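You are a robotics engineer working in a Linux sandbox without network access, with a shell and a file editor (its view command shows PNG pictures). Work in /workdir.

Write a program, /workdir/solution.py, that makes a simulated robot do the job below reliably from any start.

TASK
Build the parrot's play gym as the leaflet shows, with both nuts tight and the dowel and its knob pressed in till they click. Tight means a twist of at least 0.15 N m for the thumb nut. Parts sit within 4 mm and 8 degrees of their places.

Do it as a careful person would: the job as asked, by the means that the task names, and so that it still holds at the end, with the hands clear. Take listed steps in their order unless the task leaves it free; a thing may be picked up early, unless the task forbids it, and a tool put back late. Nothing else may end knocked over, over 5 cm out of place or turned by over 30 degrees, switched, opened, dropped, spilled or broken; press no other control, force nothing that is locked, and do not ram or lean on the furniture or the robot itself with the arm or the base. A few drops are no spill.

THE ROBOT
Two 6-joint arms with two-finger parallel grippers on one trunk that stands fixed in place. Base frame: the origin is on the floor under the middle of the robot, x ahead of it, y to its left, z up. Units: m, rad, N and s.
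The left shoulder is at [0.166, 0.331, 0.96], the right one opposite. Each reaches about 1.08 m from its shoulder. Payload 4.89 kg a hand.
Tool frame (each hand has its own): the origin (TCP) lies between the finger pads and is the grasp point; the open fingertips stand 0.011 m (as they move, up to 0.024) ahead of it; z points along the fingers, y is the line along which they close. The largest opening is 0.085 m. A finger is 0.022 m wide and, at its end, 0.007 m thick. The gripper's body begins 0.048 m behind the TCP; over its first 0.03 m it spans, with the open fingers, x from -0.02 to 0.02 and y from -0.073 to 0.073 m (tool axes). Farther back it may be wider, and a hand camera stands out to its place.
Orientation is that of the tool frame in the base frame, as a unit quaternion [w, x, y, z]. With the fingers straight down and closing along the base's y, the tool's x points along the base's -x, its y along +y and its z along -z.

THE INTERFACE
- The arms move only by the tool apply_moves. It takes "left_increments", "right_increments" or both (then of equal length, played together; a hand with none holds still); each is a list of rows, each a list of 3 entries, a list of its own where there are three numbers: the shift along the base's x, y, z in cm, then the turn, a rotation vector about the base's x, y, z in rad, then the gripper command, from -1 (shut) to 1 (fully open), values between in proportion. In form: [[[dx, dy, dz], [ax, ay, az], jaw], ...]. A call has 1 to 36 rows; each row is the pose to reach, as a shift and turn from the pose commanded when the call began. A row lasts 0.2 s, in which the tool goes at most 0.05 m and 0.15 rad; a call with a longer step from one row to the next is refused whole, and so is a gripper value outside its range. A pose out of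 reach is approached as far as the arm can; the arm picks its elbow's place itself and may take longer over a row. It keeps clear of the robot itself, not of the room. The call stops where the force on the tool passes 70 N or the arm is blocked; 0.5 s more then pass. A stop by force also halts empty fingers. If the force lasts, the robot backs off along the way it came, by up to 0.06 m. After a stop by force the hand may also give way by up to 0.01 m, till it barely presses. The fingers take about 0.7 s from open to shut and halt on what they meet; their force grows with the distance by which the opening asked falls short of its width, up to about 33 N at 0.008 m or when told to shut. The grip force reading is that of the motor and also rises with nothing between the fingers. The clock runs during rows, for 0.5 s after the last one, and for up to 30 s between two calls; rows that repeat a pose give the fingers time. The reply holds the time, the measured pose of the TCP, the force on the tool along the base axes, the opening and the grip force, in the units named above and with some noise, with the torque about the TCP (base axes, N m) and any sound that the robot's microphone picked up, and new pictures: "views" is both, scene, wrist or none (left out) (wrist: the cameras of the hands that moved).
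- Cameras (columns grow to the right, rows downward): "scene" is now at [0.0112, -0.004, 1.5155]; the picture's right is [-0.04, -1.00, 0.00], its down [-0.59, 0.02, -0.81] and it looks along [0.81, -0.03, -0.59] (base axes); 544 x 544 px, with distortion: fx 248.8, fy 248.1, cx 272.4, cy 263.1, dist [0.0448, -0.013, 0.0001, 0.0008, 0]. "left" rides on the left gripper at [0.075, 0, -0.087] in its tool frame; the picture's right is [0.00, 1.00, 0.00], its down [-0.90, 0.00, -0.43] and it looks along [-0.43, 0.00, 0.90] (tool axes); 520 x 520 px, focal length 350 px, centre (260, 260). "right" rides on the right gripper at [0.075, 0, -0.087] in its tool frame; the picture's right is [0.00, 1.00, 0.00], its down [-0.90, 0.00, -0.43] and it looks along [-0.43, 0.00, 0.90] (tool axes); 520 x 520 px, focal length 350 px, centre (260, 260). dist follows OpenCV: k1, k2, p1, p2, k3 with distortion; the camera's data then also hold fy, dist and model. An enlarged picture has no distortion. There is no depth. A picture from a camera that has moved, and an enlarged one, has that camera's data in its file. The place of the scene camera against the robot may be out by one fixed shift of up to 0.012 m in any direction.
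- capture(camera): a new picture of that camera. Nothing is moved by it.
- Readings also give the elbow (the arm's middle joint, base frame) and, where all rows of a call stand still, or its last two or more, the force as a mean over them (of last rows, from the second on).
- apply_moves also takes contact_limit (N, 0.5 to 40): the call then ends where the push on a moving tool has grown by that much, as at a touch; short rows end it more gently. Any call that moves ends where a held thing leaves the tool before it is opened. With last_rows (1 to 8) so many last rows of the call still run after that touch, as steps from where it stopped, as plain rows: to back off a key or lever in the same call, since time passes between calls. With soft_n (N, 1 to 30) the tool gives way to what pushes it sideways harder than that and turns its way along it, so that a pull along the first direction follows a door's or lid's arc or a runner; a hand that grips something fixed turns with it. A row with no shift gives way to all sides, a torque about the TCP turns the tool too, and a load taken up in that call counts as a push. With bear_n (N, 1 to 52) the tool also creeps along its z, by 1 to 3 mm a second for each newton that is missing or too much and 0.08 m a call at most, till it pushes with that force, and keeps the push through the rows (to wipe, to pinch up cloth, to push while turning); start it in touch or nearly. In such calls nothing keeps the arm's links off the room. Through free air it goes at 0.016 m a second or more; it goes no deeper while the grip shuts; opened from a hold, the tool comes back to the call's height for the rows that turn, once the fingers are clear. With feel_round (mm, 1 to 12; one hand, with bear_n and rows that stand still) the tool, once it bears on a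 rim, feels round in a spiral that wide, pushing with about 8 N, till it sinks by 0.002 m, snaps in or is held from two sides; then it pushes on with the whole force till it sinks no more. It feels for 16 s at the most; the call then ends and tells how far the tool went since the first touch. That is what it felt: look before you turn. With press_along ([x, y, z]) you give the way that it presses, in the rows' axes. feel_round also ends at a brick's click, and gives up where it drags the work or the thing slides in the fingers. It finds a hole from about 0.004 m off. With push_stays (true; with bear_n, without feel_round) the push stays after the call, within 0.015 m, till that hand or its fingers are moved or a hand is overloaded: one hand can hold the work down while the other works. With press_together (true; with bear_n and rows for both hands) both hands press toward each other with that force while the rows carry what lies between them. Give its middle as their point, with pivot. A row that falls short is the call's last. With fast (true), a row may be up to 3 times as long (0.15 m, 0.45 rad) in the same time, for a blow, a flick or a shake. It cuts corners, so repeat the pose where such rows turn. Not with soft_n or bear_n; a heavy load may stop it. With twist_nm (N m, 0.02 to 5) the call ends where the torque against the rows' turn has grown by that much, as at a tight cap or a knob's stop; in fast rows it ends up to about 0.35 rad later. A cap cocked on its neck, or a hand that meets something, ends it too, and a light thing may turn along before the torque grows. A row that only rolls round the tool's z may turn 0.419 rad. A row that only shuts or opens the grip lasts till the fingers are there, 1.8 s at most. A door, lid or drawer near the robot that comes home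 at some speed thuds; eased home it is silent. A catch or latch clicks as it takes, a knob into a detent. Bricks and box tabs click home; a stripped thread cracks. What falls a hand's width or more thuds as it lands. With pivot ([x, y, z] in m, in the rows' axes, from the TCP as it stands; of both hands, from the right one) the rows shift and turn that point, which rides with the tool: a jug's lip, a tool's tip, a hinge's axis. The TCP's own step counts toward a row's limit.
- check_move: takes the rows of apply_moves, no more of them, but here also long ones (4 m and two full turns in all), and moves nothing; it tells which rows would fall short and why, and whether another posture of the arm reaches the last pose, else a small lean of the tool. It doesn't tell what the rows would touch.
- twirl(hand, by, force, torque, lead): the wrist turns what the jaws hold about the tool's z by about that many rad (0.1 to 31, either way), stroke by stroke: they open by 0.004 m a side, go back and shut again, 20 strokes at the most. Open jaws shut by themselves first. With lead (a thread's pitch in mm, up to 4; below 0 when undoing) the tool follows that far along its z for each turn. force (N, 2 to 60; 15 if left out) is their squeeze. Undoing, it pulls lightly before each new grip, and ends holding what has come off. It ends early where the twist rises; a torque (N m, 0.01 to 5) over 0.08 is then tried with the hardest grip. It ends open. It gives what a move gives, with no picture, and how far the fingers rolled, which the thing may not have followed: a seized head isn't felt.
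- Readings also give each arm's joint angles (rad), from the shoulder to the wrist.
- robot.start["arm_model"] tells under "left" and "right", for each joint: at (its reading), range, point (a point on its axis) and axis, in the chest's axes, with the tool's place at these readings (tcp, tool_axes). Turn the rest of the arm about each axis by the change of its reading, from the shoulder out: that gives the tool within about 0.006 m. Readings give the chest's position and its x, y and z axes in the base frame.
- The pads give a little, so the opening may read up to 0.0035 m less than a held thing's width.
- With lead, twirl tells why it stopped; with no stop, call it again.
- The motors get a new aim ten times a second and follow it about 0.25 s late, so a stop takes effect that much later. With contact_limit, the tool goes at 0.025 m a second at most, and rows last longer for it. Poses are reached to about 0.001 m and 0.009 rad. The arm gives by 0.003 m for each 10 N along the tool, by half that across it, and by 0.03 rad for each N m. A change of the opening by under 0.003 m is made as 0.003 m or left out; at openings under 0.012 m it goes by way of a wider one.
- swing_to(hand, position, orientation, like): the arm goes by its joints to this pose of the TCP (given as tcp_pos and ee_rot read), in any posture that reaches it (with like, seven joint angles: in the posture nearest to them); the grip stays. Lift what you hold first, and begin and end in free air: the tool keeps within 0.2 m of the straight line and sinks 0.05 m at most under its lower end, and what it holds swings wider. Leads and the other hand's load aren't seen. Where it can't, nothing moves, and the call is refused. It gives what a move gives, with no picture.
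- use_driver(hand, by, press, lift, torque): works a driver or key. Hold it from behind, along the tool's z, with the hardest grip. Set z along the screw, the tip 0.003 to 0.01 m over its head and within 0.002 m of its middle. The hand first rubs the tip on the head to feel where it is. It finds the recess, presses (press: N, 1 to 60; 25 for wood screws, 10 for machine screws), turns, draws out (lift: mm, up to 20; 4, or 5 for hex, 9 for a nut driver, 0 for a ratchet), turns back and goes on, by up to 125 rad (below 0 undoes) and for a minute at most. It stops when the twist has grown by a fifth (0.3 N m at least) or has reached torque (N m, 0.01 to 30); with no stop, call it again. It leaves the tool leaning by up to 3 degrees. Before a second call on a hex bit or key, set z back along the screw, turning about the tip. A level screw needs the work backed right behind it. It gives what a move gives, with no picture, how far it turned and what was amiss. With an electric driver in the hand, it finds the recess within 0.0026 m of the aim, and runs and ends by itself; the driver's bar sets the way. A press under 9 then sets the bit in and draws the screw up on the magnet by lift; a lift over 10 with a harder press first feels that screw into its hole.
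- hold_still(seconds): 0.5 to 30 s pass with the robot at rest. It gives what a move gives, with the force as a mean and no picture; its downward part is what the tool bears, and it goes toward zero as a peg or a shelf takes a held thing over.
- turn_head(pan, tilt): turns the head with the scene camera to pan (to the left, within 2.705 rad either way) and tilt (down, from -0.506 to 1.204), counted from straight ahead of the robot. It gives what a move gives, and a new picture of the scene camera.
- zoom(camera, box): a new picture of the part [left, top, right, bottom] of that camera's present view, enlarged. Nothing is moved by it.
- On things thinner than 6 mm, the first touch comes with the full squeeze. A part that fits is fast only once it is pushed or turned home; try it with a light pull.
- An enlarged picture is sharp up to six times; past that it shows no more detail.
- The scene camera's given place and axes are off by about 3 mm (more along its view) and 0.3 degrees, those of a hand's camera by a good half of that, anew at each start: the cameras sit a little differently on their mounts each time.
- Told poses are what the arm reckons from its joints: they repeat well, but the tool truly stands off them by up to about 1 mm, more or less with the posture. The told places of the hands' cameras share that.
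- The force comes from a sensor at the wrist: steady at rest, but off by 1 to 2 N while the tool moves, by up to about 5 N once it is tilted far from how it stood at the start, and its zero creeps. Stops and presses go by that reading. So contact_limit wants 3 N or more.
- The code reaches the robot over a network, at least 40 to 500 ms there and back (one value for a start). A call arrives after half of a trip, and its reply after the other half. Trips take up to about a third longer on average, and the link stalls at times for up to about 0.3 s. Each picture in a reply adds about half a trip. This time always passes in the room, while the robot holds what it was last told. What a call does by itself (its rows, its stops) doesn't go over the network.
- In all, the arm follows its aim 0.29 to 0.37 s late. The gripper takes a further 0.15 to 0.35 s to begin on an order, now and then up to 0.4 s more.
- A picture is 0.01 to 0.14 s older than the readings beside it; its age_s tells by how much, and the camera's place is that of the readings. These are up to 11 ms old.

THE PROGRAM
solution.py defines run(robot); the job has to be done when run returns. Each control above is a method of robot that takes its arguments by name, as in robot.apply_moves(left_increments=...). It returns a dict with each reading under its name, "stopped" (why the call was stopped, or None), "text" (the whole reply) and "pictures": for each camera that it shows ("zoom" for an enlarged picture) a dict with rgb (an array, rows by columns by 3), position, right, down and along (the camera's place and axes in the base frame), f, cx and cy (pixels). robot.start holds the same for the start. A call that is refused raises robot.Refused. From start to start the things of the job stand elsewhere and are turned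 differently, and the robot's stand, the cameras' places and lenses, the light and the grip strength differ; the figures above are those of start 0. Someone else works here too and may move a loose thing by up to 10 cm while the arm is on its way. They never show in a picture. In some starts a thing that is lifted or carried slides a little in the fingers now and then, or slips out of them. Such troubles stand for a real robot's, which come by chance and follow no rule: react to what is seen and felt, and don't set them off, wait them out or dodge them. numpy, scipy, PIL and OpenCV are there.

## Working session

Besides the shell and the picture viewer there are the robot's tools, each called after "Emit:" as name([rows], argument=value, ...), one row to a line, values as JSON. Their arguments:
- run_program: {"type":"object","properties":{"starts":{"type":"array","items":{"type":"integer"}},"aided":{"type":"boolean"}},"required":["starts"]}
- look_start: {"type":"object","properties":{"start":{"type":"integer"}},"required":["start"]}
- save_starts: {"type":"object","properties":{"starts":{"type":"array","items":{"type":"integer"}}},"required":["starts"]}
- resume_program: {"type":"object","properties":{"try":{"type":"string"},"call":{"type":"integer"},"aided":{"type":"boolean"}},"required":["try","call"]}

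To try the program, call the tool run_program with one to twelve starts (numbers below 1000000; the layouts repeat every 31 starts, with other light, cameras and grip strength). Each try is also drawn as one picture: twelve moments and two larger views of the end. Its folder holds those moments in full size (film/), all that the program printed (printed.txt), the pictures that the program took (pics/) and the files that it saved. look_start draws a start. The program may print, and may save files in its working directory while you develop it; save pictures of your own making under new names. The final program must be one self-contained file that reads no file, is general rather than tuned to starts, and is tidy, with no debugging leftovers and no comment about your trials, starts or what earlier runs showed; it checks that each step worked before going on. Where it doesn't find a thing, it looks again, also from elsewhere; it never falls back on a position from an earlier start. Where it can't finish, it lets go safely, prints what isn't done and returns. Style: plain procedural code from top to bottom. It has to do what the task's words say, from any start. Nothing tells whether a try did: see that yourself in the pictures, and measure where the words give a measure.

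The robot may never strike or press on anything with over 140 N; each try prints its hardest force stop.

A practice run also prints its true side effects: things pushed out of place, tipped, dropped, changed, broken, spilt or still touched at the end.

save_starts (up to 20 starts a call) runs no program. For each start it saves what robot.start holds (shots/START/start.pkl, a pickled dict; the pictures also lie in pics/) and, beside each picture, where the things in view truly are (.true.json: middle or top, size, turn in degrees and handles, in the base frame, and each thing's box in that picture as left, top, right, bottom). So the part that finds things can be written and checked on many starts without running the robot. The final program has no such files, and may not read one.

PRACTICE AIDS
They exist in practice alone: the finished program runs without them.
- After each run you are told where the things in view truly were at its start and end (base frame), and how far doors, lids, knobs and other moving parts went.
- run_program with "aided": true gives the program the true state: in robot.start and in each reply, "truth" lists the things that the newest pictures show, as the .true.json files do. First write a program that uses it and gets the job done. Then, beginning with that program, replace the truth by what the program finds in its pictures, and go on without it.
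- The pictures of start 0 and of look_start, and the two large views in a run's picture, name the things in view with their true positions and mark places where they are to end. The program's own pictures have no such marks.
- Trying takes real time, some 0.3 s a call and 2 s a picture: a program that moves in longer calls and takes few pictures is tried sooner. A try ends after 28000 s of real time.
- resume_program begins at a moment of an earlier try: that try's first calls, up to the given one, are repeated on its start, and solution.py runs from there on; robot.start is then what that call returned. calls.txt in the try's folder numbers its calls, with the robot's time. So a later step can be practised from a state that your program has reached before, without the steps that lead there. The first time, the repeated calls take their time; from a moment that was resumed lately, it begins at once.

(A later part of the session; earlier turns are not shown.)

View /workdir/runs/052_start172/film.png

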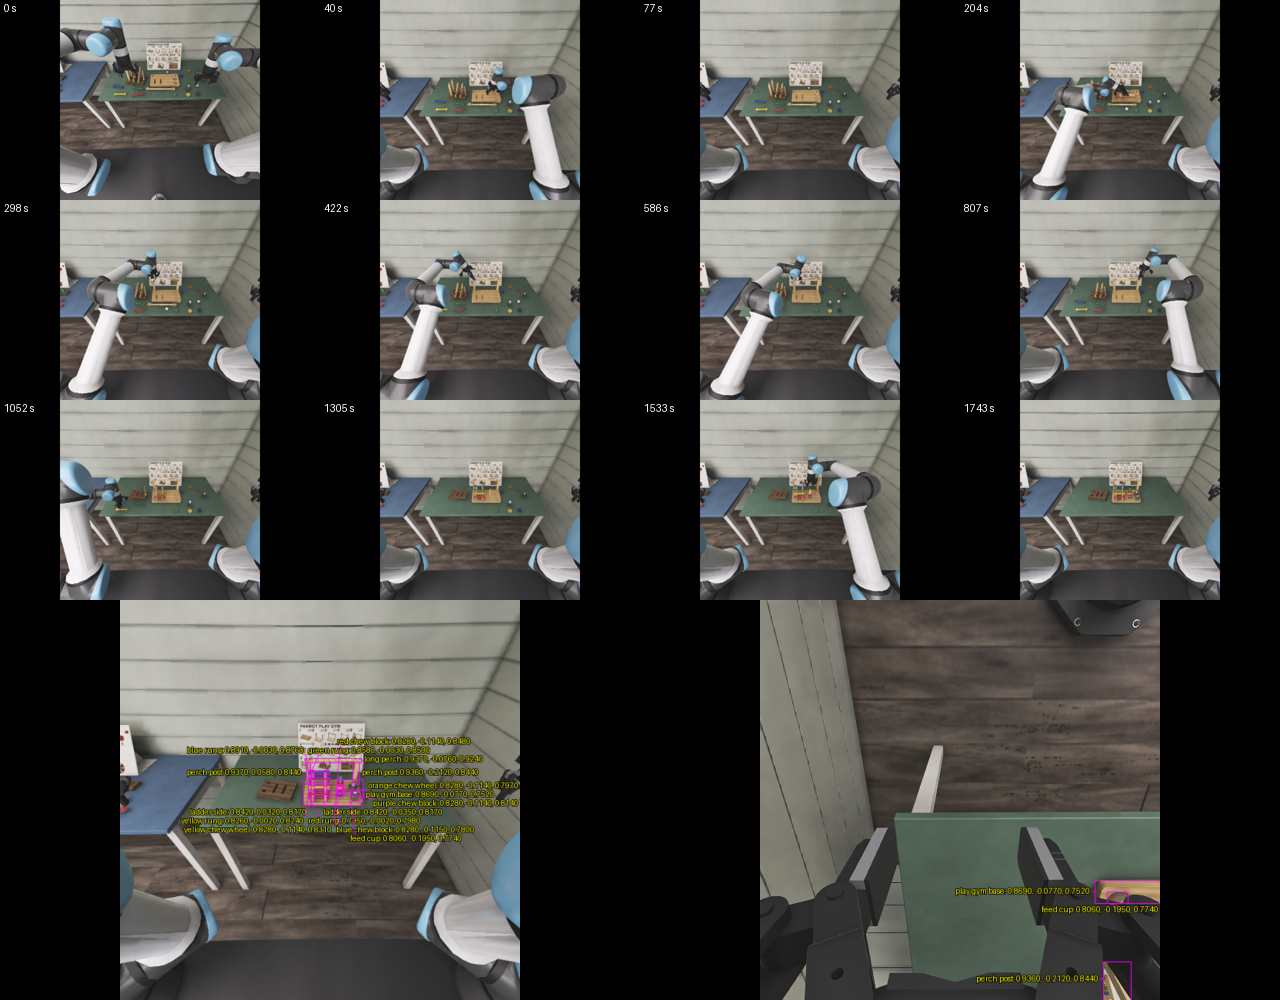

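View /workdir/runs/052_start173/film.png

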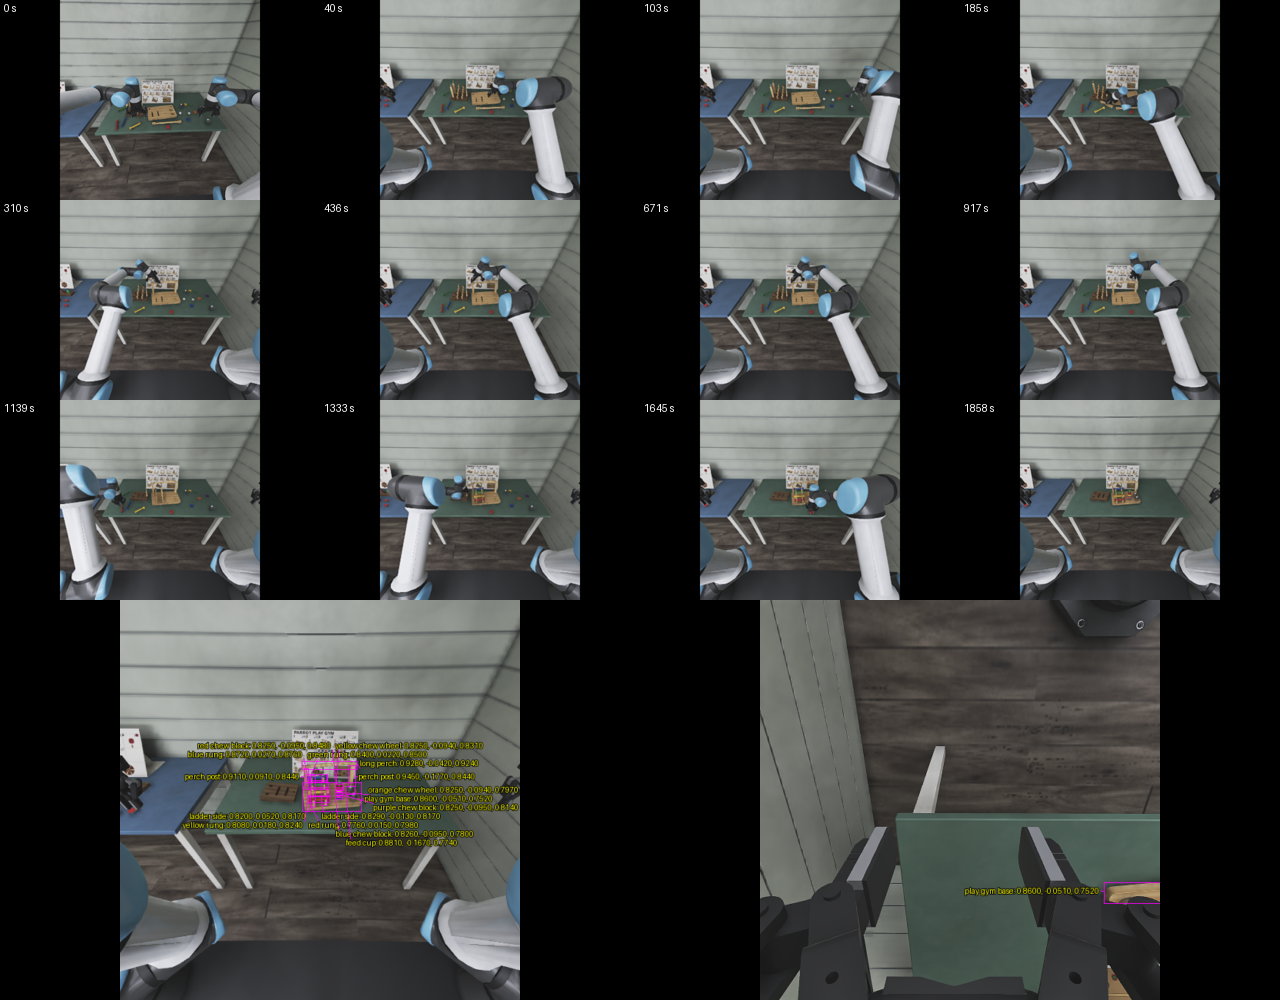

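View /workdir/runs/052_start167/film.png

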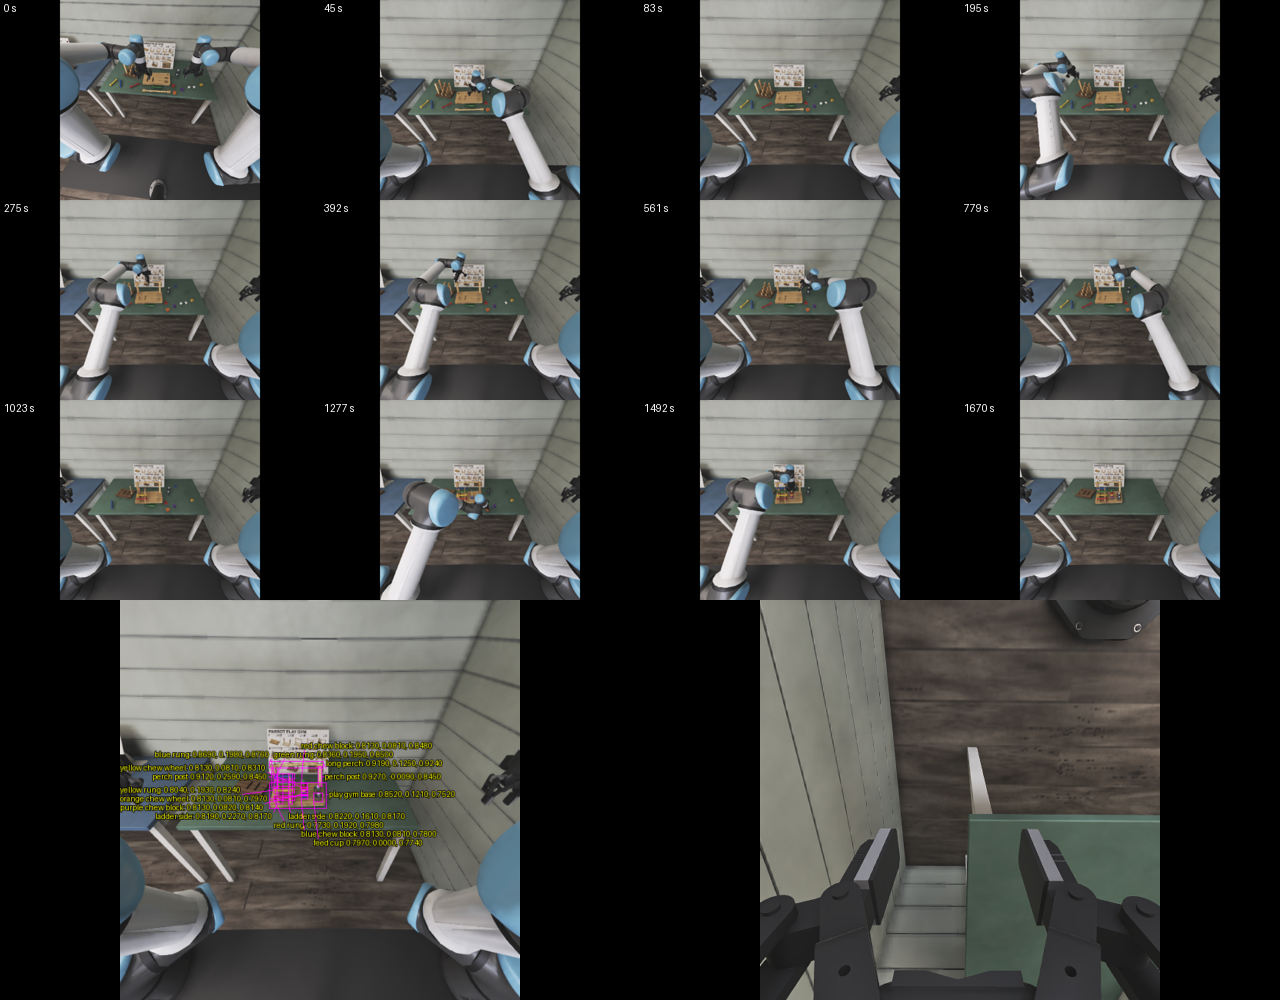

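View /workdir/runs/052_start174/film.png

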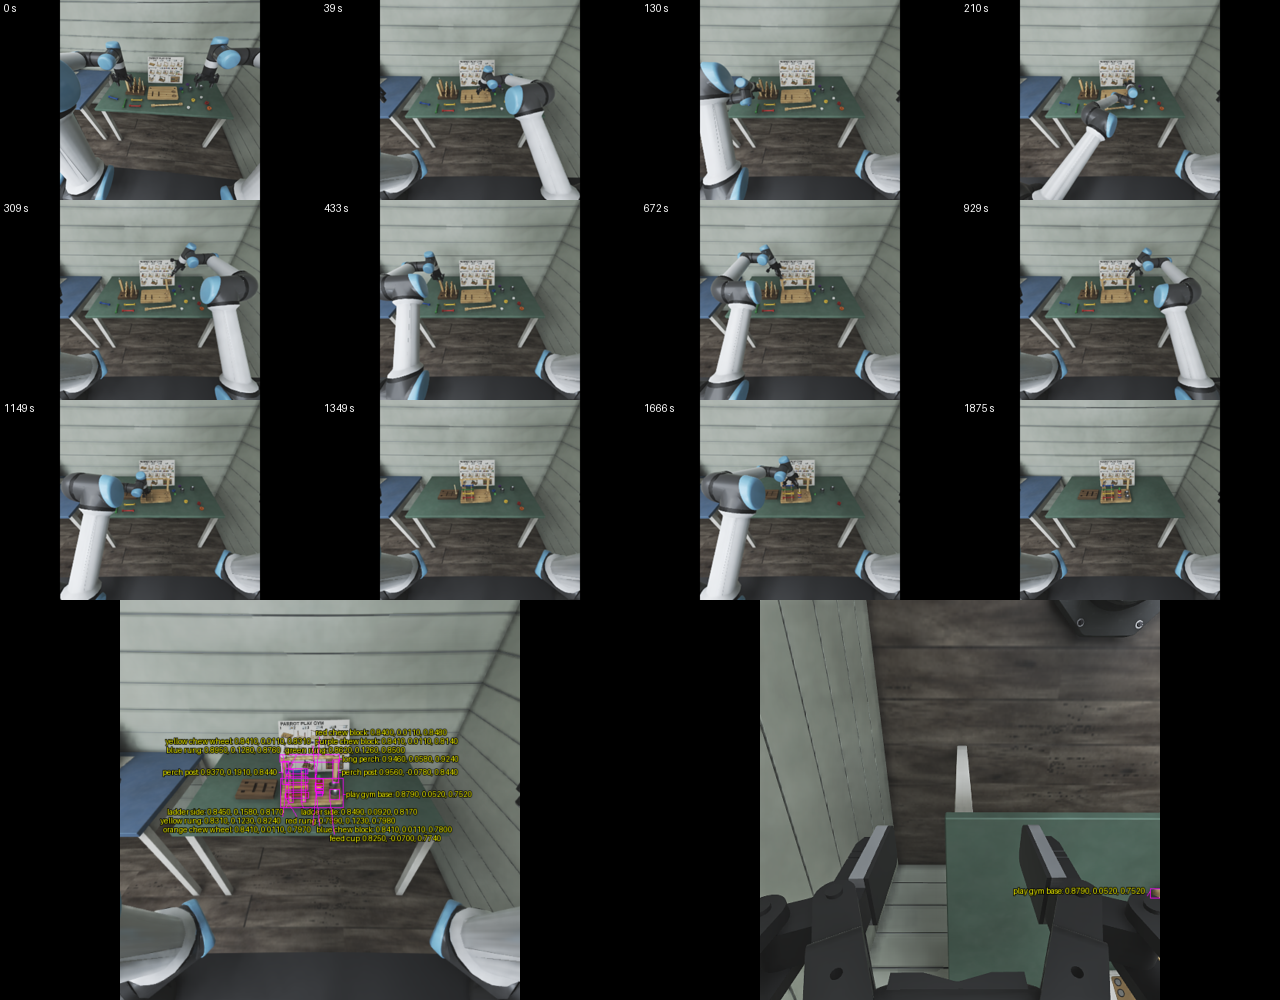

